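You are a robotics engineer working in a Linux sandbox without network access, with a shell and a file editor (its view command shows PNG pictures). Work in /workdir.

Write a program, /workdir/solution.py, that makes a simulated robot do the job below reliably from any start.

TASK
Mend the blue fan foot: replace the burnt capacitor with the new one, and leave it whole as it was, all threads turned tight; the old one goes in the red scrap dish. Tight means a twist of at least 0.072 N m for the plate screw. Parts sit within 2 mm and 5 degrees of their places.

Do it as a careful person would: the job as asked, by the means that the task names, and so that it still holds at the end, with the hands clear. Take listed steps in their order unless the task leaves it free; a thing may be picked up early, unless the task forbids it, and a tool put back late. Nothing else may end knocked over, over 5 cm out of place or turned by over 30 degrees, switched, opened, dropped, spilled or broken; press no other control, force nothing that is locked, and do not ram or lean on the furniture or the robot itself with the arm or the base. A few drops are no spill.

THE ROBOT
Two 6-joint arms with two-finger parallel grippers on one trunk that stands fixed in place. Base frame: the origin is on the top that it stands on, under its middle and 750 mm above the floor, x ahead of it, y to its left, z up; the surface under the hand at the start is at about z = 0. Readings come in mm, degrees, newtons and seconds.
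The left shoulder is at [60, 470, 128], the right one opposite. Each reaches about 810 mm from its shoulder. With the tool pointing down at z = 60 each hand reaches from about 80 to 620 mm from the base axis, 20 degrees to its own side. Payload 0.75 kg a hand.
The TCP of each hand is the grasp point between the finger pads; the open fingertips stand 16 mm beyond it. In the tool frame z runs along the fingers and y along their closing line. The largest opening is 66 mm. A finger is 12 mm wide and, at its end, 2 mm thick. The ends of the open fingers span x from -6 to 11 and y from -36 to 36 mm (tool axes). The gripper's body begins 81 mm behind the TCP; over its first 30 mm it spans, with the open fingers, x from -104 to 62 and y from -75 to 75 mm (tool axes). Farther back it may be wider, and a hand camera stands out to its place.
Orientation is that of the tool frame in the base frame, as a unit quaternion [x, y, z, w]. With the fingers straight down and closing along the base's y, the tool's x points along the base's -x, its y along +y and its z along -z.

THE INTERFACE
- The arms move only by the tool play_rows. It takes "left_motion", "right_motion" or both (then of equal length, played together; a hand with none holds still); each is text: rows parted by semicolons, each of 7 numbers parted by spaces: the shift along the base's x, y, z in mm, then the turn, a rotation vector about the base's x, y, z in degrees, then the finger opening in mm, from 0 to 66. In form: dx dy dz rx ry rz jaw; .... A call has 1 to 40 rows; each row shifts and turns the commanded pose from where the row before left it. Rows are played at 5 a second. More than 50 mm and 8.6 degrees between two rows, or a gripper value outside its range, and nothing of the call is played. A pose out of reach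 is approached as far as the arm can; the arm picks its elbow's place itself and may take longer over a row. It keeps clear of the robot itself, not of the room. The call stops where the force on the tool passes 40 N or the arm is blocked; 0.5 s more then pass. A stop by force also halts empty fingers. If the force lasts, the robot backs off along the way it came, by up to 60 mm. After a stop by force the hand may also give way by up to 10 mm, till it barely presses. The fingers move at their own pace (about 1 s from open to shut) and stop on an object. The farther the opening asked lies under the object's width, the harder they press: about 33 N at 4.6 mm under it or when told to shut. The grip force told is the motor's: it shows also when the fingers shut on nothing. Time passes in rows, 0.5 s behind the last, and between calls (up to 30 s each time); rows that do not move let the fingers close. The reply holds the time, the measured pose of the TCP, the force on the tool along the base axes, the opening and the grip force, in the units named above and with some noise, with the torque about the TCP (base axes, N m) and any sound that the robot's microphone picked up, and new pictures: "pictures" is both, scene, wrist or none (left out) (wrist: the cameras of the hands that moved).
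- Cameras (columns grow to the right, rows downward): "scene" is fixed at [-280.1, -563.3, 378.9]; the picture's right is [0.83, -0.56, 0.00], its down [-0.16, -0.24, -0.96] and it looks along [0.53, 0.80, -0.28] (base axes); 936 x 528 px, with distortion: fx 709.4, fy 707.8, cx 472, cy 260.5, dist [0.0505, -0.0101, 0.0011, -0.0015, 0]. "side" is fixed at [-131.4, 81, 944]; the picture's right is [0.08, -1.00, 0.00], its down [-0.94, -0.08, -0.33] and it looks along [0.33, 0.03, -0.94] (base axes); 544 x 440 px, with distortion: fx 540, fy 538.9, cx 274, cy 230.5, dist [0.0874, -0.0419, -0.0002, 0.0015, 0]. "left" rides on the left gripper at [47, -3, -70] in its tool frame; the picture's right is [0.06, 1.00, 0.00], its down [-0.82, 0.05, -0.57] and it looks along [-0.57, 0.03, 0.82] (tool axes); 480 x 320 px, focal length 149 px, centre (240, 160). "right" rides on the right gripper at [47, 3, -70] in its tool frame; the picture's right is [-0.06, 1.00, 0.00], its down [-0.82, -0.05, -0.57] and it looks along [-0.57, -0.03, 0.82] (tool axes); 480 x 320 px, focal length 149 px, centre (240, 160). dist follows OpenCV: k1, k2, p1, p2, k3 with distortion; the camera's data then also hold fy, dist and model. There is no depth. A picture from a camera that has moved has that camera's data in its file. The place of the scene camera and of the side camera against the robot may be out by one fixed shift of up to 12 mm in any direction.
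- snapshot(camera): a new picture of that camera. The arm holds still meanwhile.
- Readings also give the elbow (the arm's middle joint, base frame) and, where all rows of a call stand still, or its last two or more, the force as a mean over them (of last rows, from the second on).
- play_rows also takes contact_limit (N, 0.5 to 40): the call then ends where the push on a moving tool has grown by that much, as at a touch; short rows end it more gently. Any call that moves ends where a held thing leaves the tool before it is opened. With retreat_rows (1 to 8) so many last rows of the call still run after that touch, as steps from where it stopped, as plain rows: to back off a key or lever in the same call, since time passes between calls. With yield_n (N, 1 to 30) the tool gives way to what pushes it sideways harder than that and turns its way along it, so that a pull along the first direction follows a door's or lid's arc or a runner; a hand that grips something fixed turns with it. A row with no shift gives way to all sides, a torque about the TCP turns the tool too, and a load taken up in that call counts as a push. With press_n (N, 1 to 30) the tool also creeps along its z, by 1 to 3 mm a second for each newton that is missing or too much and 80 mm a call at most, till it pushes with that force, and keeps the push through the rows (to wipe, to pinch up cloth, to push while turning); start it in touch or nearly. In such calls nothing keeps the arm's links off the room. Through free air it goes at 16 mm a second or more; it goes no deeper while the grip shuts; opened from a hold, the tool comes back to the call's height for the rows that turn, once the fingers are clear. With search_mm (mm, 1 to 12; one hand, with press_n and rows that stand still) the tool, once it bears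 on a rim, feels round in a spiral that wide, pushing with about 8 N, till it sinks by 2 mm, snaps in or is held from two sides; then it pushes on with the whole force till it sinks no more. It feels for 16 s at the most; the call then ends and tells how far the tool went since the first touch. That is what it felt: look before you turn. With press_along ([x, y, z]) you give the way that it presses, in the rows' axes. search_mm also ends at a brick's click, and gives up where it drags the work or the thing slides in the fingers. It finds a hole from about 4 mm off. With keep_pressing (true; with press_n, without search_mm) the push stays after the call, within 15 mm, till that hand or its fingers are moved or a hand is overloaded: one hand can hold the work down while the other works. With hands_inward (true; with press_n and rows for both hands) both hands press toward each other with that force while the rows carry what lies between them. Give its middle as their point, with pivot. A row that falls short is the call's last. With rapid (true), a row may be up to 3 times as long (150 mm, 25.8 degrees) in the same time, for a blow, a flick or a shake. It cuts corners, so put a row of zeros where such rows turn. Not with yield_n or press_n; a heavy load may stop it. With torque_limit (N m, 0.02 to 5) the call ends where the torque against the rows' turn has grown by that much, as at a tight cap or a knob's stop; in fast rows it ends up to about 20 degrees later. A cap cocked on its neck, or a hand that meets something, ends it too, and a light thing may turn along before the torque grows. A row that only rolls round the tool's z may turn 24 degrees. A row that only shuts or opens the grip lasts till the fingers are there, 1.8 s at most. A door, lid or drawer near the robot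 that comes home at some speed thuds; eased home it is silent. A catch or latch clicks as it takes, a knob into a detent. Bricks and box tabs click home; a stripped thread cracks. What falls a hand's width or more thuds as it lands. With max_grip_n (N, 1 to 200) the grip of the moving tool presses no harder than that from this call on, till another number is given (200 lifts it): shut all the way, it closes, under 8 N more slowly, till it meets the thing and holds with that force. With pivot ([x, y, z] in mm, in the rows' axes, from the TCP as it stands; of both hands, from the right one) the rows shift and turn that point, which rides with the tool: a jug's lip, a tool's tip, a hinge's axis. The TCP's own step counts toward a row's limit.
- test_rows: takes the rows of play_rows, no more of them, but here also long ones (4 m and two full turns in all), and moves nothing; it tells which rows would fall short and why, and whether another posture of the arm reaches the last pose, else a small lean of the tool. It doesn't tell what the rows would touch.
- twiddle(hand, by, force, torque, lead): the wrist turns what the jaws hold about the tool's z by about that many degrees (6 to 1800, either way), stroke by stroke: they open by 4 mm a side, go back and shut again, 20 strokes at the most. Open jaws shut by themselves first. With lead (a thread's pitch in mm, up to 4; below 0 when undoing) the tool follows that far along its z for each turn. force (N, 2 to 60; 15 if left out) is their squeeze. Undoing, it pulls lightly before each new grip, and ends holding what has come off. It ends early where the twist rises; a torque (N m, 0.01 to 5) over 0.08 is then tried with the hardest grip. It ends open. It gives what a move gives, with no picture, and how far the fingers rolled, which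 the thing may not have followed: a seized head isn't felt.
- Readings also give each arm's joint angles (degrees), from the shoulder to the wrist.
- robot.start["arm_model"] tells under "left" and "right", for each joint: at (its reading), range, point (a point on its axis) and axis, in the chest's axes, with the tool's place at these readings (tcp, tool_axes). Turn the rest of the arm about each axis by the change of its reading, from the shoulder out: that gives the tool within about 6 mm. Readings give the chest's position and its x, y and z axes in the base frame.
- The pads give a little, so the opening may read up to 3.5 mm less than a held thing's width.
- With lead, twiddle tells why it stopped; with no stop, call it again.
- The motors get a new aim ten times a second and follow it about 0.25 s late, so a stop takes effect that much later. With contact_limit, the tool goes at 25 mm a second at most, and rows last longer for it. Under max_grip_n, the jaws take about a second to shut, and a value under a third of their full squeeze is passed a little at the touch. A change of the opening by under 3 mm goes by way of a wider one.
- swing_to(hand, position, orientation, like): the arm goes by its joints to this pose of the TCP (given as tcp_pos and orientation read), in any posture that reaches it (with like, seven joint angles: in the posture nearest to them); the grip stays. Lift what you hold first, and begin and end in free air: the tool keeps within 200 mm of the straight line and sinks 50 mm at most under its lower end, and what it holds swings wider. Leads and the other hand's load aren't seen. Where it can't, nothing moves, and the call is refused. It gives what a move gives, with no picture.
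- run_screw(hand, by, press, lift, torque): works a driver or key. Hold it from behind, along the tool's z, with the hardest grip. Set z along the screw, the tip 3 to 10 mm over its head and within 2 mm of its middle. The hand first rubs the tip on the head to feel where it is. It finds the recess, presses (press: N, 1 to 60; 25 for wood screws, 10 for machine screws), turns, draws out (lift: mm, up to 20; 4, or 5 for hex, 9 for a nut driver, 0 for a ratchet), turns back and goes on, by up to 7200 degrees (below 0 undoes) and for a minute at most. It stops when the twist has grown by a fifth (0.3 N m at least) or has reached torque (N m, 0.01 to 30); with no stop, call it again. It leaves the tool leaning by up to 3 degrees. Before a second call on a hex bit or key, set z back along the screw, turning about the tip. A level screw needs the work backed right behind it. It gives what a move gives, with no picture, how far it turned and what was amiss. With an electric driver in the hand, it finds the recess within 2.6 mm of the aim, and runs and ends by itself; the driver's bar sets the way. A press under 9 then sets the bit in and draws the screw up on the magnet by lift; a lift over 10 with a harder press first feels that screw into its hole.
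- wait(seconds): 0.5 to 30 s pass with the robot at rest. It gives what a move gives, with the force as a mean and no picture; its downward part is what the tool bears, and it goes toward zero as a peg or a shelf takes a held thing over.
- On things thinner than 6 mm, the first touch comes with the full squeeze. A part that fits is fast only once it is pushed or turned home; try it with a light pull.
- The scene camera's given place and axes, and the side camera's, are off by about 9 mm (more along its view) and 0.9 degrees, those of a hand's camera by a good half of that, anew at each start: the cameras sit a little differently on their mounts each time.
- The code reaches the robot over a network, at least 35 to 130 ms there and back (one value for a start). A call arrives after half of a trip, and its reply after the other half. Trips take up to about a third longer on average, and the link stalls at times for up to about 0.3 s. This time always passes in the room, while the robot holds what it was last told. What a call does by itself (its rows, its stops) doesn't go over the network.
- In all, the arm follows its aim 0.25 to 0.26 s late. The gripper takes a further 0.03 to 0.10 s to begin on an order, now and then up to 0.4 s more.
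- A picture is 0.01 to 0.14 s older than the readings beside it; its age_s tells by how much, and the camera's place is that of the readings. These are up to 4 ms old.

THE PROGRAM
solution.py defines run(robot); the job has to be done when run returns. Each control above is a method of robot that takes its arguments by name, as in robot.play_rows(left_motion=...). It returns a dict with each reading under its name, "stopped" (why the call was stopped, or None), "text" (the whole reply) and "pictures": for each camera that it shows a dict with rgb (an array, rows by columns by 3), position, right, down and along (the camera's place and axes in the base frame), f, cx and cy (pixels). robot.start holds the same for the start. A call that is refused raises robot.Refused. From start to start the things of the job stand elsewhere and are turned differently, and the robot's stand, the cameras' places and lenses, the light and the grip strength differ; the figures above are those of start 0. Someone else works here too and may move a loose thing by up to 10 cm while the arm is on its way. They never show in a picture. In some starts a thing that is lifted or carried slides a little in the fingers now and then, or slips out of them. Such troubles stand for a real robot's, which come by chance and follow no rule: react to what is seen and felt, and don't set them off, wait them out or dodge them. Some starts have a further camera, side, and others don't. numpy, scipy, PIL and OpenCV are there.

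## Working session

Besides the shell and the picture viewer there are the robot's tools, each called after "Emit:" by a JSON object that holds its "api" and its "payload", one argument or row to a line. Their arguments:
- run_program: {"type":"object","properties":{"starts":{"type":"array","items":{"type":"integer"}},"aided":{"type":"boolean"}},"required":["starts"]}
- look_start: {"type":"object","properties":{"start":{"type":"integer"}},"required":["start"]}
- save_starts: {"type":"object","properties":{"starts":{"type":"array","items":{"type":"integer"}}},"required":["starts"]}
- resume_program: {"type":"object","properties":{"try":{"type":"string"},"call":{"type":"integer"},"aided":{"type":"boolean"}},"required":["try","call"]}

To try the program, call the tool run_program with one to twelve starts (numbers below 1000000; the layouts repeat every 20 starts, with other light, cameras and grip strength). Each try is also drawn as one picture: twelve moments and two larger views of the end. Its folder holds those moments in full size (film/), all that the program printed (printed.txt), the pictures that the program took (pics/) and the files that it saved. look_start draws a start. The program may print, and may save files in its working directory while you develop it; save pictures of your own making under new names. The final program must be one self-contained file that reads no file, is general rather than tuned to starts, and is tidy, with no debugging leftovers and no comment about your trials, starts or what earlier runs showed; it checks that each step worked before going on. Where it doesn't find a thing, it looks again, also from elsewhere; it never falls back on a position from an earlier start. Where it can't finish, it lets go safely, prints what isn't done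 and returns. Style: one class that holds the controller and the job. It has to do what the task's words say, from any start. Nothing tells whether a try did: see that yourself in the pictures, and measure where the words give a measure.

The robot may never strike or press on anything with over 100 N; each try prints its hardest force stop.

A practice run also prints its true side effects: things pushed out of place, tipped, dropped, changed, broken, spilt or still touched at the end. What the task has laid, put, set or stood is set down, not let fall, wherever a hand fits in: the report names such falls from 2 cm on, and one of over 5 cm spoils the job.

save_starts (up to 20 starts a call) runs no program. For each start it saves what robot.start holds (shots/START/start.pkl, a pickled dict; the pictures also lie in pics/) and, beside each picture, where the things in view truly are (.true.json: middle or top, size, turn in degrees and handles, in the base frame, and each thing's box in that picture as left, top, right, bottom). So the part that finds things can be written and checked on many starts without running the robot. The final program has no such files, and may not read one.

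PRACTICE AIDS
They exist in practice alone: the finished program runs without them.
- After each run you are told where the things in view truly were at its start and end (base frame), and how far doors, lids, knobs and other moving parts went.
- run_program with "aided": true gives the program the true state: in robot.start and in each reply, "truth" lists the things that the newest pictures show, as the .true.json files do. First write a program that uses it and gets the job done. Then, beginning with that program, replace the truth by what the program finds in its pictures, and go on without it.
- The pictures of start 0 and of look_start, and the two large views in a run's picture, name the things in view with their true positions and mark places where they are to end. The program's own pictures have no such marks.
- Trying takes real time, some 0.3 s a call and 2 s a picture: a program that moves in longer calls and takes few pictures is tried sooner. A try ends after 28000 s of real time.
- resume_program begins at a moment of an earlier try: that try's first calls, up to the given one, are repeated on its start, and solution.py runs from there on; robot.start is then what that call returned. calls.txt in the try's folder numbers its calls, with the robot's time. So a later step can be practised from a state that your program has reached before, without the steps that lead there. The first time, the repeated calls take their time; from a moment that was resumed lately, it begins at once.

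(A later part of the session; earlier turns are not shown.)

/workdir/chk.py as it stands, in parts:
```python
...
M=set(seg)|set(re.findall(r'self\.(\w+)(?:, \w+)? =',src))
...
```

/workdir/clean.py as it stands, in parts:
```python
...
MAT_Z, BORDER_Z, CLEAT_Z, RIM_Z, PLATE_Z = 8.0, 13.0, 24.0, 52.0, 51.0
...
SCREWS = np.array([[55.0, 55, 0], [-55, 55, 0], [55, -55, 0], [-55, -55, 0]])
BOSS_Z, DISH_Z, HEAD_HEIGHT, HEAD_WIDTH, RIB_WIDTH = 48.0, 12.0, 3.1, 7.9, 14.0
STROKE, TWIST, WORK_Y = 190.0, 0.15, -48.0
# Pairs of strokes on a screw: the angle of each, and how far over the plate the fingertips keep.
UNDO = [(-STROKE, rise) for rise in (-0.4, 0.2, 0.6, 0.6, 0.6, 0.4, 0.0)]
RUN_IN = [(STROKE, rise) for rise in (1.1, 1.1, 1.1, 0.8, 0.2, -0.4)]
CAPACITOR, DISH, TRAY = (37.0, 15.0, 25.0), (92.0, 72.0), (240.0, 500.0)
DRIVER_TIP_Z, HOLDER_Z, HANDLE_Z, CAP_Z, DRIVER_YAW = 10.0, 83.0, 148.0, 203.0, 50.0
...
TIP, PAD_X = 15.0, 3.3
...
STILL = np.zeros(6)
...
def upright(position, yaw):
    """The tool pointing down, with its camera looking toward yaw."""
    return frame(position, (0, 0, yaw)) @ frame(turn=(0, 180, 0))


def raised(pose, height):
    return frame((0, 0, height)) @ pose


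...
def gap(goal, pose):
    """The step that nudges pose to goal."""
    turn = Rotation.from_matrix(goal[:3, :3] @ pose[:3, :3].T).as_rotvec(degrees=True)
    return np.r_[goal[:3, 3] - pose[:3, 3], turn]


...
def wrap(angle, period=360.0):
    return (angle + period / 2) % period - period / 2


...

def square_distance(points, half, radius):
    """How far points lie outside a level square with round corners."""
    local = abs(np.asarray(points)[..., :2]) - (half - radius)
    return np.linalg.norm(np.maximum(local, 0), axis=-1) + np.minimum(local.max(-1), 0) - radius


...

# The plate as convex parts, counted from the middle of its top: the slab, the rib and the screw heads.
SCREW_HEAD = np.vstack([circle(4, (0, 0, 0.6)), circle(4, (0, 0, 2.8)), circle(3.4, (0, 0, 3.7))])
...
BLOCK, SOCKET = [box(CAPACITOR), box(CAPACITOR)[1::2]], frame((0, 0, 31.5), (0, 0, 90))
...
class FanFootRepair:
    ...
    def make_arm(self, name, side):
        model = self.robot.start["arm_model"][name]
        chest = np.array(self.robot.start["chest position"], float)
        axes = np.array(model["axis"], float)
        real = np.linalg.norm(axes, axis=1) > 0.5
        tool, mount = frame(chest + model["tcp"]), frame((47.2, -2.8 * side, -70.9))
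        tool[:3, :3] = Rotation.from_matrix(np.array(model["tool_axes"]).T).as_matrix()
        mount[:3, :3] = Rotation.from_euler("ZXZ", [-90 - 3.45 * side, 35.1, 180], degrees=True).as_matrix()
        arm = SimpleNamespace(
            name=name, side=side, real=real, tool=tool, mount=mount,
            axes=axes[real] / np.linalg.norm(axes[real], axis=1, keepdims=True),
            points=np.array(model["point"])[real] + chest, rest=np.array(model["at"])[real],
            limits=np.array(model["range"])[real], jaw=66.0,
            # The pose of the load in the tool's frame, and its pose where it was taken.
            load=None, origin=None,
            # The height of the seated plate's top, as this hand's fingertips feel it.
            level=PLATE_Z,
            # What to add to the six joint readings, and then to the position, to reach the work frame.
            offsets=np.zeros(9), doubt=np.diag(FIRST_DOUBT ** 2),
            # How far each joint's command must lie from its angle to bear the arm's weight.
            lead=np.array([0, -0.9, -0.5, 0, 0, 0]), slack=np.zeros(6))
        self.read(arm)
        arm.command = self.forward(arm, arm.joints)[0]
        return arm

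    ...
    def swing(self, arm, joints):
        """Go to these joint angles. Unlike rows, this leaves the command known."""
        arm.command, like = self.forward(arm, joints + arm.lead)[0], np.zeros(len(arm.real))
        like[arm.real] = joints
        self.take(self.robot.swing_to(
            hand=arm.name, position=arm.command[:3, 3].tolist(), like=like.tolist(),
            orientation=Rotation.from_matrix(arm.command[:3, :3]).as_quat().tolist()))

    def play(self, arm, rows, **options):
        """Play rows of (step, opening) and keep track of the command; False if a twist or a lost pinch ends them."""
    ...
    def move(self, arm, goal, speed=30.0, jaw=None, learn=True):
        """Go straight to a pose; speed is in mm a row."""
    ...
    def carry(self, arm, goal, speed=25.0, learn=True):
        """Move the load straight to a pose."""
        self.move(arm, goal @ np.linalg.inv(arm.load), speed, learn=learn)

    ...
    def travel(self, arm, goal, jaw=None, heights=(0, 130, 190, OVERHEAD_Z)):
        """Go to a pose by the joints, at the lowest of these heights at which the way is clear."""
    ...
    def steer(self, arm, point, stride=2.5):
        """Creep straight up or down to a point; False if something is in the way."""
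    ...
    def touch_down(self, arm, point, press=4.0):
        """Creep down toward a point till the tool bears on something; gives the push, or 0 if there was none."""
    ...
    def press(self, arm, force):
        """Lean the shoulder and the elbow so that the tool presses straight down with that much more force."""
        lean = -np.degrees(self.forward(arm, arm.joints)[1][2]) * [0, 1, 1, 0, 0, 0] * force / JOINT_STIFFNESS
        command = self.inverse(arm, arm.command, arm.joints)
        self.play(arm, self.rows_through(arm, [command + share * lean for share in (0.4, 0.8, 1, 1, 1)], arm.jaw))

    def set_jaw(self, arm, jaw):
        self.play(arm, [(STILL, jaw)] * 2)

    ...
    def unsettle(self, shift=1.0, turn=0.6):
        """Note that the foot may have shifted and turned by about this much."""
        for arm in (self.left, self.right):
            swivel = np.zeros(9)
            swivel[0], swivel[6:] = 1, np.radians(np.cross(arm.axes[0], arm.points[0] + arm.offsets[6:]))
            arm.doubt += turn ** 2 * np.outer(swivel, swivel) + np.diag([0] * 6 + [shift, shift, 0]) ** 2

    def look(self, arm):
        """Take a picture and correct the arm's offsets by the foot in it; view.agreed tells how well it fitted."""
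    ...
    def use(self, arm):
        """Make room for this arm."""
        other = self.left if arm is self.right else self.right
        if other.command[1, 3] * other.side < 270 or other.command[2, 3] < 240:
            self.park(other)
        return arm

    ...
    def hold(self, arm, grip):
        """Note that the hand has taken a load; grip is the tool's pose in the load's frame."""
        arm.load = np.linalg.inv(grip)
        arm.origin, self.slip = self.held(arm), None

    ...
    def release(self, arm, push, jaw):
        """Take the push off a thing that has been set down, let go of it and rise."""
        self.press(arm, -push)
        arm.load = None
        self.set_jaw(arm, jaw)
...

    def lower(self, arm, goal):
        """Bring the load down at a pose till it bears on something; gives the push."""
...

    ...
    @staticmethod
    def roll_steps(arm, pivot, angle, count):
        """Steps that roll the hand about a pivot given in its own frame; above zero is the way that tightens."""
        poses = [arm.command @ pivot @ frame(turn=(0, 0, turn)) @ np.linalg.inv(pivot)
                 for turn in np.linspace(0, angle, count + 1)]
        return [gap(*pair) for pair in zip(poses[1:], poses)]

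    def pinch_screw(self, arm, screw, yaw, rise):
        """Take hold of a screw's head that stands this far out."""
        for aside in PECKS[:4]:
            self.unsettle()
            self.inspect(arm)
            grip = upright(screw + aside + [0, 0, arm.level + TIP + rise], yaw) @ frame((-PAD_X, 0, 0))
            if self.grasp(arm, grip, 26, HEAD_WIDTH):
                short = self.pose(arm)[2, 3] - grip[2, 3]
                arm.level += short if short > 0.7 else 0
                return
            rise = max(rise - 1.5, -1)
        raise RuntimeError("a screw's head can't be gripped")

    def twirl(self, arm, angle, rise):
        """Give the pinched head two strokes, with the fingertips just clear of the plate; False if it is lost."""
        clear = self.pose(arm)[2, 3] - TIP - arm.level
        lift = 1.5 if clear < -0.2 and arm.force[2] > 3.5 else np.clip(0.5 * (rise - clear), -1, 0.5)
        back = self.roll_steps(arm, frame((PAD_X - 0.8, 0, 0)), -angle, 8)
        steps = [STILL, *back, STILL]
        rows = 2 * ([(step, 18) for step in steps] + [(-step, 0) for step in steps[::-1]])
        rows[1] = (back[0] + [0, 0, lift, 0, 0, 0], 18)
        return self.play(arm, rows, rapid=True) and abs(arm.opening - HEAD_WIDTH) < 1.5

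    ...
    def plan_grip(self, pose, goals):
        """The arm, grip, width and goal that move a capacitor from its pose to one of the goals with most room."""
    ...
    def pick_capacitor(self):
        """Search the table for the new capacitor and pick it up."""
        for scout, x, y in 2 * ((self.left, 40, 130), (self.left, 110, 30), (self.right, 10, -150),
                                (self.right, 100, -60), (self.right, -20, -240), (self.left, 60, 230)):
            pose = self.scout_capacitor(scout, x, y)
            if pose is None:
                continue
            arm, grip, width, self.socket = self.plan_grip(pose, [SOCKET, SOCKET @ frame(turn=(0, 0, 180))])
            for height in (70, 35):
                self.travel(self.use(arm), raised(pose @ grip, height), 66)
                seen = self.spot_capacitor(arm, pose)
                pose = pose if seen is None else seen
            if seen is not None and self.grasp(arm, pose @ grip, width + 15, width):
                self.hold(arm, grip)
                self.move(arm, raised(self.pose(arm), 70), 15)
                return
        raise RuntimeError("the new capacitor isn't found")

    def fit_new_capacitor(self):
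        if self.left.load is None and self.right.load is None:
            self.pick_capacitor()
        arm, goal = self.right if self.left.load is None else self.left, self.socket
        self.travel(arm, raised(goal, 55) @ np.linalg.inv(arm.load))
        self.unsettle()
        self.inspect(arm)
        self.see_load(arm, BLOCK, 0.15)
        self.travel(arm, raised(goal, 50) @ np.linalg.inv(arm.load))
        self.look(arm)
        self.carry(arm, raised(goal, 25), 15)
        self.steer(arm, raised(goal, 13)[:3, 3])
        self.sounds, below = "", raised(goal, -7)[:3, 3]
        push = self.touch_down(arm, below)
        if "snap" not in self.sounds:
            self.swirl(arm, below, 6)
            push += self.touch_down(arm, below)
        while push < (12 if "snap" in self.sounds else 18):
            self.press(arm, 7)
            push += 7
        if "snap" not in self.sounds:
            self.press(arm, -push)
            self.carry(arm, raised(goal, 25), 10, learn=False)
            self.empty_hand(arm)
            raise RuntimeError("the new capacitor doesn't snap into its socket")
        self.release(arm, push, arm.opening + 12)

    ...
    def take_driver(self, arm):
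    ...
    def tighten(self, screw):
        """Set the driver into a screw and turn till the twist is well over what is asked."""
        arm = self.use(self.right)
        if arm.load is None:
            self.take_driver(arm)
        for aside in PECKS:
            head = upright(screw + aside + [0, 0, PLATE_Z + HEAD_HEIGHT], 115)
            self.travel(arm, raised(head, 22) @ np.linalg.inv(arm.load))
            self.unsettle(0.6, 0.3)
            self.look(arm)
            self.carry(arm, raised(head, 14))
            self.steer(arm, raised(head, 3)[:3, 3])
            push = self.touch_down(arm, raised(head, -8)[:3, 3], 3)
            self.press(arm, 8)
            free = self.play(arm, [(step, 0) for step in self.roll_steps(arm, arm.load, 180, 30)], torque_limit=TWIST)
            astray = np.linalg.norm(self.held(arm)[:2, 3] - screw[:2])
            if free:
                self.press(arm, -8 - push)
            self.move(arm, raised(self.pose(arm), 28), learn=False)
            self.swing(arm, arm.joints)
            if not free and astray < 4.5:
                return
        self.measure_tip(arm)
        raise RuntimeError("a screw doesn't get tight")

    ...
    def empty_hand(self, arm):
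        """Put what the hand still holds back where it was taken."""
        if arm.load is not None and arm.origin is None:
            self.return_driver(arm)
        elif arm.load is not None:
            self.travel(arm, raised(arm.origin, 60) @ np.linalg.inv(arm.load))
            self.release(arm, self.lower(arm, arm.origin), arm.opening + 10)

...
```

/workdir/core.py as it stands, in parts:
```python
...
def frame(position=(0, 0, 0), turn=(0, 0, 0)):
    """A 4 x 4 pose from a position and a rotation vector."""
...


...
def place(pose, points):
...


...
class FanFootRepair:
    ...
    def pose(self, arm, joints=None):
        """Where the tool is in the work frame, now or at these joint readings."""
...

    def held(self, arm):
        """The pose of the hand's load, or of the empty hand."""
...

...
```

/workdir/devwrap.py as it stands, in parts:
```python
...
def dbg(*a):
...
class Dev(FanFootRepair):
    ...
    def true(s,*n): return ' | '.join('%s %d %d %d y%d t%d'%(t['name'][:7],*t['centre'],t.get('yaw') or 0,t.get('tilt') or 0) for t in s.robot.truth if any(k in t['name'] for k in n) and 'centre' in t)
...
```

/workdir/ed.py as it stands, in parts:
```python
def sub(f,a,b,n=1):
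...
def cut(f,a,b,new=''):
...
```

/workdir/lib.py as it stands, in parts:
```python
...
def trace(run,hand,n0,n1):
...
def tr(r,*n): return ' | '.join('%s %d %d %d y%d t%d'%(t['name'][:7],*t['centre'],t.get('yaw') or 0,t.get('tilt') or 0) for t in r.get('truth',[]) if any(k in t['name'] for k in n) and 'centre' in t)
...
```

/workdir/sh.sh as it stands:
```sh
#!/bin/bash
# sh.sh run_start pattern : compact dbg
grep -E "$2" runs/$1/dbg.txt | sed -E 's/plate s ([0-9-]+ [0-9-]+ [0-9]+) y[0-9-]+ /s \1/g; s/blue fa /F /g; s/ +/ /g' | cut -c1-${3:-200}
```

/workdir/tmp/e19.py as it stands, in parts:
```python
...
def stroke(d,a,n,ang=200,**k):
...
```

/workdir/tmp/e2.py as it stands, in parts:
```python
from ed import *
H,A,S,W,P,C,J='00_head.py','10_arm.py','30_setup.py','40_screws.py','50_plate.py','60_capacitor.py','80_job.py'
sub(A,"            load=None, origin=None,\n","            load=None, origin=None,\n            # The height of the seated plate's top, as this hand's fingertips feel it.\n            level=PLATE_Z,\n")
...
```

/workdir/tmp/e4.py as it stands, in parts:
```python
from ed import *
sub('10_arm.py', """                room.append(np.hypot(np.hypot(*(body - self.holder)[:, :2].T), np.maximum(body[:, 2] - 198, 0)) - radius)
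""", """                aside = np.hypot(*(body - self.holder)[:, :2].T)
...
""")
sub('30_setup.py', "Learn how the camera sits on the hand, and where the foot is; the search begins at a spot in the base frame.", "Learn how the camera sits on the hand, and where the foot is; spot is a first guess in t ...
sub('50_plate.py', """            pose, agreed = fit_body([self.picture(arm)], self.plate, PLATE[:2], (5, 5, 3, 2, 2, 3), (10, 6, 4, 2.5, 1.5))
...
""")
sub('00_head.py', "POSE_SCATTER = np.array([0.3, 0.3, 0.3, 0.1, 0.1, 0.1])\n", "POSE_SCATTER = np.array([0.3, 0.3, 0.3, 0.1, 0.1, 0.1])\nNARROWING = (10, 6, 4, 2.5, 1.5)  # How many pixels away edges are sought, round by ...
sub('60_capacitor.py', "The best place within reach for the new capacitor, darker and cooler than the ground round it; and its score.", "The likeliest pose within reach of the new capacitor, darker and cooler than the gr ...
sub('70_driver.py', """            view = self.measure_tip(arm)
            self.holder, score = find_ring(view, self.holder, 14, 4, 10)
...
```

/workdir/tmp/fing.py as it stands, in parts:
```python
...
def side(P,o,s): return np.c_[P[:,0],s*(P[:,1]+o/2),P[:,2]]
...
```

```bash
cd /workdir && cat > tmp/dr.py <<'EOF'
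from lib import *
import sys
run,n0,n1=sys.argv[1],int(sys.argv[2]),int(sys.argv[3])
for r,j,a in trace(run,'right',n0,n1):
    k=r['call'][1]
    print(r['n'],r['t'],j.pose(a)[:3,3].round(1),'tip %.1f'%j.held(a)[2,3],a.force.round(0),'M%.2f o'%a.moment[2],a.opening,r['right_gripper_force'],len(k.get('right_motion','').split(';')),'|',tr(r,'driver','blue fan'),r.get('heard') or '',(r['stopped'] or '')[:60])
EOF
./py tmp/dr.py 040_start367 452 464
```

```text
453 1137.9 [  76.10 -203.30  158.50] tip 158.5 [ 0.00  2.00 -1.00] M0.01 o 65.7 0.1 10 | cross s 258 -250 112 y170 t88 | blue fa 186 -47 30 y-89 t0  
454 1138.9 [  75.70 -203.40  155.40] tip 155.4 [2.00 2.00 1.00] M0.05 o 65.7 0.0 2 | cross s 258 -250 112 y170 t88 | blue fa 186 -47 30 y-89 t0  
455 1139.8 [  75.40 -203.20  153.20] tip 153.2 [2.00 1.00 1.00] M0.04 o 65.7 0.0 2 | cross s 258 -250 112 y170 t88 | blue fa 186 -47 30 y-89 t0  
456 1140.8 [  75.30 -203.60  149.60] tip 149.6 [1.00 2.00 1.00] M-0.06 o 65.7 0.1 2 | cross s 258 -250 112 y170 t88 | blue fa 186 -47 30 y-89 t0  
457 1141.8 [  75.20 -203.70  148.50] tip 148.5 [2.00 2.00 1.00] M-0.04 o 65.7 0.0 2 | cross s 258 -250 112 y170 t88 | blue fa 186 -47 30 y-89 t0  
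458 1143.4 [  76.10 -204.40  148.20] tip 10.0 [ 0.00 -1.00  2.00] M0.00 o 27.9 28.0 2 | cross s 258 -250 112 y173 t88 | blue fa 186 -47 30 y-89 t0  
459 1147.6 [  75.40 -205.00  244.50] tip 106.3 [-0.00  0.00 -1.00] M-0.05 o 27.9 27.6 18 | cross s 257 -251 209 y179 t88 | blue fa 186 -47 30 y-89 t0  
460 1149.8 [  15.30 -200.80  241.90] tip 103.7 [1.00 1.00 0.00] M0.02 o 27.9 27.6 8 | cross s 197 -246 206 y170 t88 | blue fa 186 -47 30 y-89 t0  
462 1152.3 [  46.00 -100.10  225.80] tip 225.8 [1.00 3.00 1.00] M0.03 o 0.0 21.9 14 | cross s 276 -132 19 y-135 t161 | blue fa 186 -47 30 y-89 t0  stopped in row 9 (right hand): the held thing left the tool;
464 1153.6 [  45.80 -100.60  225.50] tip 225.5 [2.00 4.00 2.00] M0.01 o 0.0 22.1 1 | cross s 275 -132 19 y-135 t156 | blue fa 186 -47 30 y-89 t0  
```

```bash
cd /workdir && ./py tmp/dr.py 040_start360 568 573 | cut -c1-150; ./py tmp/dr.py 040_start360 584 590 | cut -c1-150; ./py tmp/dr.py 040_start360 615 620 | cut -c1-150; echo; ./py tmp/dr.py 040_start366 606 612 | cut -c1-150; grep -n -E 'left the tool|thud|FAIL' runs/040_start36[69]/dbg.txt | cut -c1-170
```

```text
568 1278.3 [ 52.10 -56.70 188.10] tip 50.6 [1.00 1.00 2.00] M0.21 o 27.2 33.4 4 | cross s 236 -98 153 y-175 t87 | blue fa 186 -43 30 y-90 t0  
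570 1279.5 [ 52.00 -56.90 188.10] tip 50.6 [0.00 1.00 1.00] M-0.01 o 26.6 32.8 3 | cross s 236 -99 156 y-163 t87 | blue fa 186 -43 30 y-90 t0  
571 1281.3 [ 51.20 -57.70 212.50] tip 74.9 [-0.00  1.00 -1.00] M-0.03 o 26.6 32.8 6 | cross s 235 -100 180 y-160 t87 | blue fa 186 -43 30 y-90 t0  
572 1282.1 [ 51.50 -57.50 212.50] tip 75.0 [2.00 1.00 1.00] M0.00 o 26.6 33.3 1 | cross s 235 -100 180 y-160 t87 | blue fa 186 -43 30 y-90 t0  
573 1284.7 [-56.10  50.30 212.00] tip 74.4 [-1.00 -3.00 -3.00] M0.01 o 26.6 33.2 10 | cross s 128 5 180 y-115 t87 | blue fa 186 -43 30 y-90 t0  
584 1296.1 [-56.30  53.50 187.50] tip 49.9 [1.00 6.00 2.00] M-0.02 o 26.6 33.0 3 | cross s 127 8 155 y-116 t87 | blue fa 186 -43 30 y-90 t0  
585 1297.3 [-56.30  52.60 187.50] tip 50.0 [ 2.00  3.00 -1.00] M-0.01 o 26.6 33.1 3 | cross s 127 7 155 y-118 t87 | blue fa 186 -43 30 y-90 t0  
586 1298.4 [-56.00  52.50 187.10] tip 49.6 [2.00 5.00 3.00] M-0.01 o 26.6 33.5 3 | cross s 127 7 155 y-118 t87 | blue fa 186 -43 30 y-90 t0  
587 1299.6 [-56.00  52.10 187.00] tip 49.5 [2.00 5.00 2.00] M0.03 o 26.6 32.8 3 | cross s 127 7 155 y-119 t87 | blue fa 186 -43 30 y-90 t0  
588 1300.8 [-55.80  51.40 186.40] tip 48.9 [2.00 5.00 6.00] M0.07 o 26.6 33.1 3 | cross s 128 6 154 y-119 t88 | blue fa 186 -43 30 y-90 t0  
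589 1302.3 [-55.90  50.90 186.40] tip 48.9 [1.00 3.00 6.00] M0.01 o 26.6 32.9 5 | cross s 127 6 154 y-121 t88 | blue fa 186 -43 30 y-90 t0  
590 1306.7 [-59.80  53.00 185.20] tip 47.7 [-0.00 -1.00 -1.00] M-0.05 o 26.6 33.4 30 | cross s 124 12 153 y124 t88 | blue fa 186 -43 30 y-89 t0  stopp
615 1326.7 [-60.00  53.50 185.60] tip 48.1 [0.00 1.00 0.00] M0.19 o 26.6 33.3 4 | cross s 125 13 154 y109 t87 | blue fa 186 -43 30 y-90 t0  
617 1327.9 [-59.90  52.70 185.30] tip 47.7 [0.00 1.00 2.00] M-0.27 o 26.6 32.6 3 | cross s 124 12 153 y120 t88 | blue fa 186 -43 30 y-90 t0  
618 1329.7 [-58.80  49.50 208.50] tip 71.0 [-1.00 -6.00 -5.00] M0.00 o 26.6 33.3 6 | cross s 125 8 176 y137 t88 | blue fa 186 -44 43 y-88 t8  
619 1330.5 [-58.50  49.40 208.60] tip 71.1 [-1.00 -2.00 -2.00] M-0.03 o 26.6 33.2 1 | cross s 126 8 176 y135 t88 | blue fa 187 -43 37 y-88 t5  
620 1335.1 [ 54.40  51.70 214.20] tip 76.6 [-2.00 -5.00 -3.00] M-0.02 o 26.6 32.9 20 | cross s 237 7 182 y-139 t87 | blue fa 187 -43 37 y-88 t5  

607 1296.9 [-58.00  55.90 187.60] tip 50.8 [ 0.00 -1.00 -2.00] M0.22 o 27.7 33.2 4 | cross s 124 5 153 y122 t88 | blue fa 186 -52 30 y-89 t0  
609 1298.3 [-58.00  55.50 187.50] tip 50.7 [-0.00  1.00  1.00] M-0.28 o 27.7 32.7 3 | cross s 124 4 153 y138 t88 | blue fa 186 -52 30 y-89 t0  
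610 1300.1 [-57.40  53.80 209.60] tip 72.9 [-1.00 -3.00 -5.00] M-0.05 o 27.7 33.0 6 | cross s 125 1 175 y172 t89 | blue fa 186 -52 42 y-87 t7  
611 1300.9 [-57.70  53.80 209.60] tip 72.9 [ 0.00 -2.00 -2.00] M0.01 o 27.7 33.1 1 | cross s 124 1 175 y173 t89 | blue fa 187 -51 37 y-88 t6  
612 1305.5 [ 54.30  54.30 210.30] tip 73.5 [ 1.00  2.00 -0.00] M0.00 o 27.7 32.5 20 | cross s 237 -1 176 y-131 t87 | blue fa 187 -51 37 y-88 t6  
runs/040_start366/dbg.txt:54:#313 FAIL 8 fit_new_capacitor:1193 RuntimeError: the new capacitor doesn't snap into its socket
runs/040_start366/dbg.txt:125:#751 FAIL 16 tighten:1289 RuntimeError: a screw doesn't get tight
runs/040_start366/dbg.txt:139:#877 FAIL 16 tighten:1289 RuntimeError: a screw doesn't get tight
runs/040_start366/dbg.txt:153:#1000 FAIL 16 tighten:1289 RuntimeError: a screw doesn't get tight
runs/040_start366/dbg.txt:167:#1132 FAIL 16 tighten:1289 RuntimeError: a screw doesn't get tight
runs/040_start366/dbg.txt:181:#1255 FAIL 16 tighten:1289 RuntimeError: a screw doesn't get tight
runs/040_start369/dbg.txt:60:#327 FAIL 9 play:412 < play:1451 < <genexpr>:442 < follow:442 < move:453 < move:1411 < carry:457 < carry:1473 < carry_plate:975 < put_plate_b
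runs/040_start369/dbg.txt:64:#351 FAIL 9 require:47 < grip_plate:910 < pick_plate:968 < put_plate_back:1015 RuntimeError: the plate's rib can't be gripped
runs/040_start369/dbg.txt:68:#376 FAIL 9 require:47 < grip_plate:910 < pick_plate:968 < put_plate_back:1015 RuntimeError: the plate's rib can't be gripped
runs/040_start369/dbg.txt:112:#713 FAIL 15 tighten:1289 RuntimeError: a screw doesn't get tight
runs/040_start369/dbg.txt:130:#874 FAIL 15 tighten:1289 RuntimeError: a screw doesn't get tight
runs/040_start369/dbg.txt:146:#1001 FAIL 15 tighten:1289 RuntimeError: a screw doesn't get tight
runs/040_start369/dbg.txt:160:#1112 FAIL 15 tighten:1289 RuntimeError: a screw doesn't get tight
runs/040_start369/dbg.txt:174:#1242 FAIL 15 tighten:1289 RuntimeError: a screw doesn't get tight
```

```bash
cd /workdir && cat > tmp/dr2.py <<'EOF'
from lib import *
import sys
for run in sorted(sum([glob.glob('runs/'+p) for p in sys.argv[1:]],[])):
    out=[]; last=None
    for r,j,a in trace(run[5:],'right',300,5000):
        if a.load is None or a.origin is not None: continue
        T=r.get('truth',[]); d=[t for t in T if 'driver' in t['name']]; f=[t for t in T if 'blue fan' in t['name']]
        if not d or not f: continue
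        W=np.linalg.inv(frame((*f[0]['centre'][:2],0),(0,0,f[0]['yaw']+90))); P=np.linalg.inv(j.pose(a))@W
        c,h=place(P,d[0]['centre']),place(P,d[0]['handles'][0])
        v=np.r_[c,h]
        if last is None or np.abs(v-last).max()>2.6 and r['t']: out.append('#%d c%s h%s o%.1f'%(r['n'],c.round().astype(int),h.round().astype(int),a.opening)); last=v
    print(run[5:],' '.join(out[:7]))
EOF
./py tmp/dr2.py '040_start36[0269]' '039_*' | tr -s ' ' | cut -c1-330; ./py tmp/dr.py 040_start369 580 600 | cut -c1-140
```

```text
039_start340 #457 c[ 2 3 35] h[ 1 1 -21] o27.3
039_start341 #452 c[ 0 3 35] h[ -3 -1 -22] o27.4 #459 c[ 3 3 34] h[ 0 -1 -22] o27.4
039_start343 #461 c[ 3 7 35] h[ 1 5 -22] o27.3 #465 c[-1 3 34] h[ -3 0 -22] o27.3 #506 c[ 2 2 34] h[ -1 0 -22] o27.3 #566 c[-4 1 35] h[ -6 -2 -21] o27.3
039_start344 #483 c[-1 3 36] h[ -4 -1 -21] o27.6 #487 c[ 1 2 36] h[ -2 -2 -21] o27.6 #516 c[ 3 4 37] h[ 0 0 -20] o27.6
039_start345 #455 c[ 6 5 35] h[ 5 2 -22] o27.3 #459 c[ 3 4 35] h[ 1 1 -22] o27.3
039_start352 #501 c[ 5 5 36] h[ 3 2 -21] o27.7 #505 c[ 1 5 36] h[ -1 2 -20] o27.7 #515 c[ 1 2 36] h[ -1 0 -21] o27.7
039_start354 #449 c[ 5 6 35] h[ 3 3 -22] o27.4 #453 c[ 2 2 34] h[ 0 0 -22] o27.3 #471 c[ 1 -1 35] h[ -1 -3 -22] o27.3 #486 c[ 0 2 35] h[ -1 0 -22] o27.3 #522 c[ 3 2 35] h[ 1 0 -21] o27.3 #531 c[ 1 2 36] h[ -2 -1 -21] o27.3
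039_start355 #452 c[ 4 5 35] h[ 1 2 -21] o27.6 #456 c[ 1 5 35] h[ -1 2 -21] o27.4 #556 c[-1 2 35] h[ -3 -1 -21] o27.4
039_start356 
039_start357 #455 c[ 3 5 35] h[ 1 2 -22] o27.3 #459 c[ 0 5 35] h[ -2 1 -22] o27.3
039_start358 #455 c[ 5 7 36] h[ 3 4 -21] o27.5 #459 c[ 0 3 35] h[ -1 1 -22] o27.5 #475 c[ 0 1 34] h[ -1 -2 -22] o27.5 #489 c[ 1 4 35] h[ -2 1 -21] o27.5 #511 c[ 2 3 35] h[ 1 1 -22] o27.5 #559 c[ 1 4 35] h[ -2 1 -21] o27.5
039_start359 #445 c[ 5 4 35] h[ 3 2 -22] o27.2 #451 c[ 2 3 34] h[ 0 0 -22] o27.2
040_start360 #527 c[ 3 5 36] h[ 1 2 -21] o27.5 #558 c[ 0 3 35] h[ -2 0 -22] o27.2 #570 c[ 0 2 32] h[ -2 0 -24] o26.6 #618 c[-2 5 32] h[ -3 2 -25] o26.6 #620 c[ 2 4 32] h[ 0 1 -24] o26.6 #638 c[-1 2 31] h[ -2 -1 -26] o26.6 #693 c[ 1 4 30] h[ -2 2 -26] o26.2
040_start362 #449 c[ 0 9 35] h[ -2 4 -22] o27.4 #453 c[-3 4 35] h[ -5 -1 -21] o27.4 #455 c[ 0 3 35] h[ -2 -1 -21] o27.4 #502 c[ 1 4 32] h[ -2 0 -25] o26.6
040_start366 #542 c[ 4 3 35] h[ 2 2 -22] o27.7 #610 c[-1 3 35] h[ -1 0 -22] o27.7 #611 c[ 3 3 35] h[ 2 -1 -22] o27.7 #630 c[ 5 3 32] h[ 7 -2 -25] o27.3 #637 c[ 3 6 32] h[ 6 2 -24] o27.3 #651 c[-3 2 32] h[ 0 -3 -25] o26.9 #653 c[ 0 0 27] h[ 4 -6 -29] o26.9
040_start369 #543 c[ 5 6 35] h[ 3 3 -22] o27.5 #547 c[ 1 5 35] h[ -1 3 -21] o27.5 #552 c[ 2 3 35] h[ 0 0 -21] o27.5 #585 c[ 52 -14 33] h[ 36 -13 -21] o27.4 #599 c[-29 15 33] h[-45 15 -20] o27.2 #603 c[ 52 -13 34] h[ 35 -13 -21] o27.2 #616 c[-28 15 33] h[-46 14 -21] o27.0
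580 1343.7 [ 51.40 -55.20 188.90] tip 51.5 [-0.00 -0.00  2.00] M0.23 o 27.5 33.8 4 | cross s 238 -97 153 y110 t88 | blue fa 187 -46 30 y-89 
582 1344.9 [ 51.40 -55.50 188.90] tip 51.5 [-1.00 -1.00 -1.00] M-0.15 o 27.5 33.1 3 | cross s 237 -98 153 y123 t88 | blue fa 187 -46 30 y-89
583 1346.7 [ 47.80 -55.00 210.10] tip 72.7 [-2.00  2.00 -5.00] M-0.23 o 27.5 33.1 6 | cross s 233 -98 175 y140 t87 | blue fa 186 -46 42 y-89
584 1347.5 [ 48.00 -54.90 209.80] tip 72.4 [ 1.00  2.00 -2.00] M-0.11 o 27.5 32.5 1 | cross s 233 -98 174 y138 t87 | blue fa 186 -46 42 y-89
585 1351.5 [-56.40  51.30 212.20] tip 74.8 [-1.00 -4.00 -3.00] M0.05 o 27.4 32.9 17 | cross s 134 -7 179 y-62 t80 | blue fa 156 -16 30 y-89 
587 1353.4 [-56.00  53.80 202.20] tip 64.8 [-0.00  2.00  0.00] M-0.01 o 27.4 32.9 6 | cross s 134 -4 168 y-62 t80 | blue fa 156 -16 30 y-89 
588 1354.4 [-56.10  53.60 200.90] tip 63.5 [ 1.00  3.00 -0.00] M0.03 o 27.4 33.3 2 | cross s 134 -5 167 y-63 t79 | blue fa 156 -16 30 y-89 t
589 1355.4 [-56.40  54.60 200.00] tip 62.6 [1.00 4.00 1.00] M0.04 o 27.4 32.6 2 | cross s 134 -4 167 y-62 t80 | blue fa 156 -16 30 y-89 t0  
590 1356.3 [-56.50  54.30 198.30] tip 60.9 [2.00 4.00 1.00] M0.01 o 27.4 33.1 2 | cross s 133 -4 165 y-63 t80 | blue fa 156 -16 30 y-89 t0  
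591 1357.3 [-56.50  54.40 195.50] tip 58.1 [1.00 4.00 1.00] M-0.01 o 27.4 33.4 2 | cross s 133 -4 162 y-63 t80 | blue fa 156 -16 30 y-89 t0 
592 1358.3 [-56.80  53.80 194.30] tip 56.9 [0.00 6.00 3.00] M-0.04 o 27.4 34.2 2 | cross s 133 -5 161 y-63 t80 | blue fa 156 -16 30 y-89 t0 
593 1359.3 [-56.70  53.70 194.30] tip 56.9 [0.00 6.00 2.00] M-0.03 o 27.4 32.4 2 | cross s 133 -5 161 y-63 t80 | blue fa 156 -16 30 y-89 t0 
594 1360.4 [-57.00  52.40 194.60] tip 57.2 [1.00 6.00 4.00] M0.00 o 27.4 33.2 3 | cross s 133 -6 161 y-62 t80 | blue fa 156 -16 30 y-89 t0  
595 1361.6 [-57.00  52.40 194.60] tip 57.2 [-0.00  5.00  4.00] M-0.03 o 27.4 33.0 3 | cross s 133 -6 161 y-62 t80 | blue fa 156 -16 30 y-89 
596 1362.8 [-56.80  52.90 194.50] tip 57.1 [0.00 4.00 6.00] M-0.11 o 27.4 33.3 3 | cross s 133 -5 161 y-62 t80 | blue fa 156 -16 30 y-89 t0 
597 1364.0 [-56.80  52.60 194.50] tip 57.1 [0.00 5.00 7.00] M-0.03 o 27.4 33.1 3 | cross s 133 -5 161 y-62 t80 | blue fa 156 -16 30 y-89 t0 
598 1365.6 [-56.80  52.20 194.40] tip 57.1 [0.00 2.00 9.00] M0.02 o 27.2 33.1 5 | cross s 134 -6 161 y-62 t80 | blue fa 156 -16 30 y-89 t0  
599 1373.0 [-52.20  53.10 184.20] tip 46.9 [-0.00 -2.00 -1.00] M0.01 o 27.2 33.2 30 | cross s 129 17 151 y117 t80 | blue fa 156 -16 30 y-89 
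600 1374.5 [-51.90  53.40 185.90] tip 48.6 [ 0.00 -2.00 -4.00] M0.07 o 27.2 32.8 5 | cross s 129 18 153 y116 t80 | blue fa 156 -16 30 y-89 t
```

```bash
cd /workdir && for s in 360 362 366; do ./sh.sh 040_start$s "peck|ERR" 150; done;  ./sh.sh 040_start361 "peck|ERR|plan|load|spot|fit 0|scout|FAIL" 190
```

```text
ERR (4, 0)
peck 7.300000000000001 [ 0.54 0.93 34.23] new cap 184 -42 36 y91 t1 | F 187 -42 30 y-88 t0 
peck swirl [-0.94 0.49 34.14] new cap 182 -43 36 y91 t0 | F 187 -42 30 y-88 t0 [0.80 1.60 6.60]
peck 19.9 [-0.34 1.45 33.75] new cap 183 -42 36 y92 t1 | F 187 -42 30 y-88 t0 
peck 7.2 [-0.12 0.86 28.64] new cap 187 -42 32 y92 t0 | F 187 -42 30 y-88 t0 snap
peck 14.2 [-0.09 0.87 28.64] new cap 187 -42 32 y92 t0 | F 187 -42 30 y-88 t0 snap
ERR (-3, -3)
peck 4.699999999999999 [ 0.74 0.38 34.45] new cap 185 -40 36 y91 t1 | F 187 -43 30 y-89 t0 
peck swirl [ 0.64 -3.34 30.19] new cap 185 -44 32 y91 t0 | F 185 -44 30 y-89 t0 snap [ 0.60 -1.70 -0.80]
peck 12.0 [ 0.56 -3.13 30.07] new cap 185 -44 32 y91 t0 | F 185 -44 30 y-89 t0 snap
ERR (0, -4)
peck 6.0 [-0.10 -0.55 33.22] new cap 185 -42 37 y91 t1 | F 185 -47 30 y-89 t0 
peck swirl [-0.13 1.84 33.21] new cap 185 -40 37 y91 t0 | F 185 -47 30 y-89 t0 [-0.40 2.80 0.90]
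peck 18.5 [ 0.73 -0.45 33.20] new cap 186 -42 36 y91 t0 | F 185 -47 30 y-89 t0 
peck 7.9 [-0.10 -0.77 28.65] new cap 185 -47 32 y91 t1 | F 185 -47 30 y-89 t0 snap
peck 14.9 [-0.11 -0.81 28.64] new cap 185 -47 32 y91 t1 | F 185 -47 30 y-89 t0 snap
#188 load 0.66 [-0.11 0.01 -1.59 -0.01 0.35 -0.01]
#190 load 0.69 [-0.14 0.02 0.04 -0.02 -0.03 -0.01]
#247 scout 2.2 [ 95.50 230.50 20.50 0.00 0.00 0.00]
#249 spot 2.2 [110.50 223.00 20.50 0.00 0.00 90.00]
#251 scout 5.2 [136.27 -20.61 12.50 0.00 0.00 54.00]
#252 spot 5.2 [136.27 -20.61 12.50 0.00 0.00 54.00]
 fit 0.88 [135.92 -20.79 12.42 -0.01 -0.01 53.92] new cap 325 -64 13 y57 t0
plan right 15.0 [ 0.00 -0.00 0.00]
#255 spot 7.7 [135.03 -22.00 12.50 0.00 0.00 54.00]
 fit 0.87 [135.84 -21.40 11.90 0.00 0.00 53.41] new cap 325 -64 13 y57 t0
#257 spot 7.0 [134.96 -22.61 12.50 0.00 0.00 54.00]
 fit 0.87 [136.02 -21.37 10.97 0.00 0.00 54.34] new cap 325 -64 13 y57 t0
#271 load 0.98 [-4.30 -0.01 0.08 0.00 -0.17 -0.01]
ERR (0, 4)
peck 4.3 [ 0.80 0.94 33.04] new cap 189 -53 36 y92 t0 | F 188 -48 30 y-88 t0 
peck swirl [ 1.39 0.17 32.86] new cap 189 -54 36 y92 t0 | F 188 -48 30 y-88 t0 [ 1.10 -0.90 6.10]
peck 22.5 [-0.10 2.25 32.16] new cap 188 -53 36 y92 t2 | F 188 -48 30 y-88 t0 
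#311 FAIL 8 fit_new_capacitor:1193 RuntimeError: the new capacitor doesn't snap into its socket
#320 scout 2.3 [ 95.50 230.50 20.50 0.00 0.00 0.00]
#322 spot 2.2 [108.76 223.49 20.50 0.00 0.00 99.00]
#324 scout 6.9 [137.11 -22.53 12.50 0.00 0.00 63.00]
#325 spot 6.1 [135.77 -21.85 12.50 0.00 0.00 63.00]
 fit 0.78 [136.62 -23.32 12.66 -0.01 -0.00 64.30] new cap 323 -67 19 y59 t24
plan right 15.0 [ 0.00 -0.00 0.00]
#328 spot 8.1 [133.64 -24.86 12.50 0.00 0.00 54.00]
 fit 0.82 [135.04 -22.97 12.56 -0.02 0.00 54.92] new cap 323 -67 19 y59 t24
#330 spot 0.0 False
#332 scout 0.0 False
#334 scout 5.6 [133.40 -26.79 12.50 0.00 0.00 54.00]
#336 spot 4.7 [134.83 -22.27 12.50 0.00 0.00 54.00]
 fit 0.66 [135.57 -22.04 12.56 -0.00 0.00 53.58] new cap 323 -67 19 y59 t24
plan right 15.0 [ 0.00 -0.00 0.00]
#338 spot 8.5 [133.80 -24.47 12.50 0.00 0.00 54.00]
 fit 0.78 [135.61 -22.98 12.66 -0.02 -0.00 56.22] new cap 323 -67 19 y59 t24
#340 spot 8.2 [133.84 -25.41 12.50 0.00 0.00 54.00]
 fit 0.75 [134.84 -23.74 12.74 -0.01 0.02 56.62] new cap 323 -67 19 y59 t24
#355 load 0.73 [-0.22 -0.02 -0.12 0.00 0.05 -0.01]
peck 5.1 [ 0.54 2.47 31.01] new cap 188 -46 37 y92 t23 | F 188 -48 30 y-88 t0 
peck swirl [-0.79 -0.96 30.97] new cap 187 -50 37 y92 t24 | F 188 -48 30 y-88 t0 [0.90 0.10 5.50]
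peck 19.0 [-0.92 0.49 30.77] new cap 187 -48 37 y92 t23 | F 188 -48 30 y-88 t0 
#398 FAIL 8 fit_new_capacitor:1193 RuntimeError: the new capacitor doesn't snap into its socket
#407 scout 2.1 [104.50 232.00 20.50 0.00 0.00 0.00]
#409 spot 2.1 [118.00 224.50 20.50 0.00 0.00 90.00]
#411 scout 7.2 [145.81 -25.28 12.50 0.00 0.00 63.00]
#412 spot 6.1 [145.81 -25.28 12.50 0.00 0.00 63.00]
 fit 0.73 [146.59 -26.56 12.76 0.00 0.01 67.84] new cap 331 -70 20 y59 t29
plan right 15.0 [180.00 -0.00 0.00]
#415 spot 8.9 [144.16 -24.80 12.50 0.00 0.00 54.00]
 fit 0.71 [144.84 -24.74 13.34 -0.00 0.01 56.12] new cap 331 -70 20 y59 t29
#415 FAIL 8 require:47 < travel:474 < pick_capacitor:1157 < pick_capacitor:1477 < fit_new_capacitor:1168 RuntimeError: a pose is out of the right arm's reach
#423 scout 2.1 [104.50 232.00 20.50 0.00 0.00 0.00]
#425 spot 2.3 [117.76 224.99 20.50 0.00 0.00 99.00]
 fit 0.52 [117.38 224.77 20.48 0.00 0.00 -90.56] new cap 331 -70 20 y59 t29
#427 scout 5.8 [145.81 -25.28 12.50 0.00 0.00 63.00]
#428 spot 5.6 [145.81 -25.28 12.50 0.00 0.00 63.00]
 fit 0.79 [146.10 -25.40 12.69 0.00 0.01 67.68] new cap 331 -70 20 y59 t29
plan right 15.0 [180.00 -0.00 0.00]
#431 spot 10.2 [144.89 -24.52 12.50 0.00 0.00 54.00]
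 fit 0.62 [144.97 -25.06 13.05 -0.00 0.01 56.12] new cap 331 -70 20 y59 t29
#431 FAIL 8 require:47 < travel:474 < pick_capacitor:1157 < pick_capacitor:1477 < fit_new_capacitor:1168 RuntimeError: a pose is out of the right arm's reach
#439 scout 2.1 [104.50 230.50 20.50 0.00 0.00 0.00]
#441 spot 2.3 [119.50 224.50 20.50 0.00 0.00 90.00]
 fit 0.50 [117.48 224.31 20.49 0.00 -0.00 89.65] new cap 331 -70 20 y59 t29
#443 scout 6.0 [145.81 -25.28 12.50 0.00 0.00 63.00]
#444 spot 6.4 [145.81 -25.28 12.50 0.00 0.00 63.00]
 fit 0.78 [146.11 -26.13 12.69 0.00 0.01 68.12] new cap 331 -70 20 y59 t29
plan right 15.0 [180.00 -0.00 0.00]
#447 spot 10.1 [143.69 -24.37 12.50 0.00 0.00 54.00]
 fit 0.75 [144.68 -24.28 13.29 -0.01 0.01 55.83] new cap 331 -70 20 y59 t29
#447 FAIL 8 require:47 < travel:474 < pick_capacitor:1157 < pick_capacitor:1477 < fit_new_capacitor:1168 RuntimeError: a pose is out of the right arm's reach
```

```bash
cd /workdir && cat > tmp/e5.py <<'EOF'
from ed import *
cut('00_head.py', "# Pairs of strokes on a screw", "CAPACITOR, DISH, TRAY")
sub('00_head.py', '''def square_distance(''', '''def stroke(back, *stops):
    """Rows of (roll, opening): the open fingers roll back, shut, and return by way of these stops."""
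    rows, rolls = [], (0, back, *stops, 0)
    for first, last in zip(rolls, rolls[1:]):
        between = np.linspace(first, last, int(abs(last - first) / 24) + 2)
        rows += [(roll, 0 if first else 18) for roll in (*between, last)]
    return rows


def square_distance(''')
sub('00_head.py', '''# The plate as convex parts''', '''# Rounds of strokes on a screw, and how far over the plate the fingertips keep in each.
# A screw may catch at the mouth of its thread; a little way in and out again frees it.
UNDO = [(2 * stroke(STROKE), rise) for rise in (-0.4, 0.2, 0.6, 0.6, 0.6, 0.4)] + [(stroke(150, STROKE, 25, 65), 0.4)]
RUN_IN = [(2 * stroke(-STROKE), rise) for rise in (1.1, 1.1, 1.1, 0.8, 0.2, -0.4)]
# The plate as convex parts''')
cut('40_screws.py', "    def roll_steps", "    def pinch_screw", '''    def roll_steps(arm, pivot, angles):
        """Steps that roll the hand to these angles about a pivot in its own frame; above zero tightens."""
        poses = [arm.command @ pivot @ frame(turn=(0, 0, angle)) @ np.linalg.inv(pivot) for angle in (0, *angles)]
        return [gap(*pair) for pair in zip(poses[1:], poses)]

''')
cut('40_screws.py', "    def twirl", None, '''    def twirl(self, arm, strokes, rise):
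        """Give the pinched head a round of strokes, with the fingertips just over the plate; False if it is lost."""
        clear = self.pose(arm)[2, 3] - TIP - arm.level
        angles, jaws = zip(*strokes)
        steps = self.roll_steps(arm, frame((PAD_X - 0.8, 0, 0)), angles)
        steps[1][2] += 1.5 if clear < -0.2 and arm.force[2] > 3.5 else np.clip(0.5 * (rise - clear), -1, 0.5)
        return self.play(arm, list(zip(steps, jaws)), rapid=True) and abs(arm.opening - HEAD_WIDTH) < 1.5

    def spin_screw(self, screw, rounds):
        """Twirl a screw with the hand on its side. A head that is run home may twist out of the fingers."""
        arm, rounds = self.use(self.left if screw[1] > 0 else self.right), list(rounds)
        yaw = -20 * arm.side + (STROKE if rounds[0] in UNDO else -STROKE) / 2
        for _ in range(8):
            self.pinch_screw(arm, screw, yaw, rounds[0][1])
            while rounds and self.twirl(arm, *rounds[0]):
                rounds.pop(0)
            self.set_jaw(arm, 22 if arm.opening > 2 else 0)
            self.move(arm, raised(self.pose(arm), 30), learn=False)
            self.swing(arm, arm.joints)
            if rounds in ([], RUN_IN[-1:]):
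                return
            arm.level -= 0.4
        raise RuntimeError("a screw keeps slipping out of the fingers")
''')
sub('70_driver.py', '''            free = self.play(arm, [(step, 0) for step in self.roll_steps(arm, arm.load, 180, 30)], torque_limit=TWIST)
''', '''            steps = self.roll_steps(arm, arm.load, range(6, 181, 6))
            free = self.play(arm, [(step, 0) for step in steps], torque_limit=TWIST)
''')
# origin = the tool's pose
sub('10_arm.py' if False else '00_head.py', "# The pose of the load in the tool's frame, and its pose where it was taken.", "") if False else None
sub('10_arm.py', "and its pose where it was taken.", "and the tool's pose where it took the load.")
sub('30_setup.py', "arm.origin, self.slip = self.held(arm), None", "arm.origin, self.slip = self.pose(arm), None")
sub('80_job.py', '''            self.travel(arm, raised(arm.origin, 60) @ np.linalg.inv(arm.load))
            self.release(arm, self.lower(arm, arm.origin), arm.opening + 10)''', '''            self.travel(arm, raised(arm.origin, 60))
            self.release(arm, self.lower(arm, arm.origin @ arm.load), arm.opening + 10)''')
# re-plan the grip after each look
sub('60_capacitor.py', '''            arm, grip, width, self.socket = self.plan_grip(pose, [SOCKET, SOCKET @ frame(turn=(0, 0, 180))])
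            dbg('plan', arm.name, width, Rotation.from_matrix((grip @ frame(turn=(0, 180, 0)))[:3, :3]).as_euler('ZYX', degrees=True))
            for height in (70, 35):
''', '''            for height in (70, 35):
                arm, grip, width, self.socket = self.plan_grip(pose, [SOCKET, SOCKET @ frame(turn=(0, 0, 180))])
                dbg('plan', arm.name, width, Rotation.from_matrix((grip @ frame(turn=(0, 180, 0)))[:3, :3]).as_euler('ZYX', degrees=True))
''')
cut('60_capacitor.py', '''        self.sounds, below = "", raised(goal, -7)''', None, '''        for aside in sorted(product((0, 3, -3), (0, 3, -3), [0]), key=np.linalg.norm):
            if self.plug_in(arm, goal[:3, 3] + aside):
                return
        self.carry(arm, raised(goal, 25), 10, learn=False)
        self.empty_hand(arm)
        raise RuntimeError("the new capacitor doesn't snap into its socket")
''')
sub('60_capacitor.py', '''    def fit_new_capacitor(self):''', '''    def plug_in(self, arm, point):
        """Push the capacitor down at a point and let go once it has snapped in; False if it doesn't."""
        self.sounds = ""
        self.steer(arm, point + [0, 0, 13])
        push = self.touch_down(arm, point - [0, 0, 7]) + 7
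        self.press(arm, 7)
        dbg('peck', push, self.held(arm)[:3, 3], self.true('new cap', 'blue fan'), self.sounds)
        if "snap" in self.sounds:
            self.release(arm, push, arm.opening + 12)
        else:
            self.press(arm, -push)
        return arm.load is None

    def fit_new_capacitor(self):''')
sub('60_capacitor.py', '''        self.carry(arm, raised(goal, 25), 15)
        self.steer(arm, raised(goal, 13)[:3, 3])
''', '''        self.carry(arm, raised(goal, 25), 15)
''')
EOF
PYTHONPATH=. python3 tmp/e5.py; grep -h -A1 '^peck' runs/03[789]_*/dbg.txt | grep '^peck' | awk '{printf "%.0f%s ", $2, ($NF=="snap"?"s":"-")}'; echo
cat > e_x.py <<'EOF'
RESUME=[('040_start371',91)]
def main(d):
    arm=d.right; screw=SCREWS[3]
    def scr(): return [t for t in d.robot.truth if t['name']=='plate screw' and np.hypot(t['centre'][0]-132,t['centre'][1]+100)<30][0]
    last=[scr()['yaw']]
    def st(tag):
        t=scr()
        dbg('#%d %-10s z %.1f Fz %.1f Mz %.2f o %.1f j6 %.0f g %.0f| screw %d yaw %d dyaw %d t%d'%(d.robot.n,tag,d.pose(arm)[2,3]-TIP-51,arm.force[2],arm.moment[2],arm.opening,arm.joints[5],d.reply['right_gripper_force'],t['centre'][2],t['yaw'],wrap(t['yaw']-last[0]),t['tilt']),d.sounds); d.sounds=''; last[0]=t['yaw']
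    st('start'); d.twirl(arm,*UNDO[-1]); st('unseat')
    d.set_jaw(arm,22); d.move(arm,raised(d.pose(arm),30),learn=False); d.swing(arm,arm.joints); st('up')
    d.pinch_screw(arm,screw,20-95,1.1)
    for r in RUN_IN[:5]: d.twirl(arm,*r); st('in')
    P=frame((PAD_X-0.8,0,0))
    for lim in (0.05,0.05,0.05,0.075,0.09,0.11,0.14):
        d.set_jaw(arm,22 if arm.opening>2 else 0); d.move(arm,raised(d.pose(arm),30),learn=False); d.swing(arm,arm.joints)
        d.pinch_screw(arm,screw,20+95,-0.4)
        free=d.play(arm,[(s,0) for s in d.roll_steps(arm,P,range(6,181,6))],torque_limit=lim); st('lim %.3f %s'%(lim,free))
    d.set_jaw(arm,22 if arm.opening>2 else 0); d.move(arm,raised(d.pose(arm),30),learn=False); d.swing(arm,arm.joints)
    d.take_driver(arm)
    head=upright(screw+[0,0,PLATE_Z+HEAD_HEIGHT],20)
    d.travel(arm,raised(head,22)@np.linalg.inv(arm.load)); d.unsettle(.6,.3); d.look(arm); d.carry(arm,raised(head,14)); d.steer(arm,raised(head,3)[:3,3]); d.touch_down(arm,raised(head,-8)[:3,3],3); d.press(arm,8)
    def roll(a):
        n=int(abs(a)/6.1)+1; d.play(arm,[(s,0) for s in d.roll_steps(arm,arm.load,np.arange(1,n+1)*a/n)])
    for k in range(8): roll(-20); st('back')
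    for k in range(70):
        roll(5 if k>6 else 10); M=[arm.moment[2]]
        for _ in range(4): d.play(arm,[(STILL,0)]); M.append(arm.moment[2])
        dbg('ramp',scr()['yaw'],'%.3f'%np.mean(M))
        if np.mean(M)>0.22: break
EOF
./mk.sh e_x.py; python3 chk.py clean.py
```

```text
12- 12- 16- 13- 13- 13- 27- 28- 28- 30- 28- 29- 27- 27- 27- 28- 26- 30- 26- 28- 28- 28- 28- 28- 26- 26- 27- 26- 29- 28- 30- 28- 30- 28- 28- 29- 14- 16- 27- 27- 28- 28- 27- 26- 28- 27- 26- 28- 29- 29- 28- 28- 28- 28- 28- 28- 28- 28- 28- 28- 28- 28- 28- 28- 28- 28- 28- 28- 17- 14- 14- 14- 13- 16- 16- 15- 27- 30- 26- 28- 29- 29- 13- 15- 17- 12- 15- 12- 16- 26- 13- 14- 17- 15- 14- 12- 
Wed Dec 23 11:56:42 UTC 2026
no attr set() | once []
long []
```

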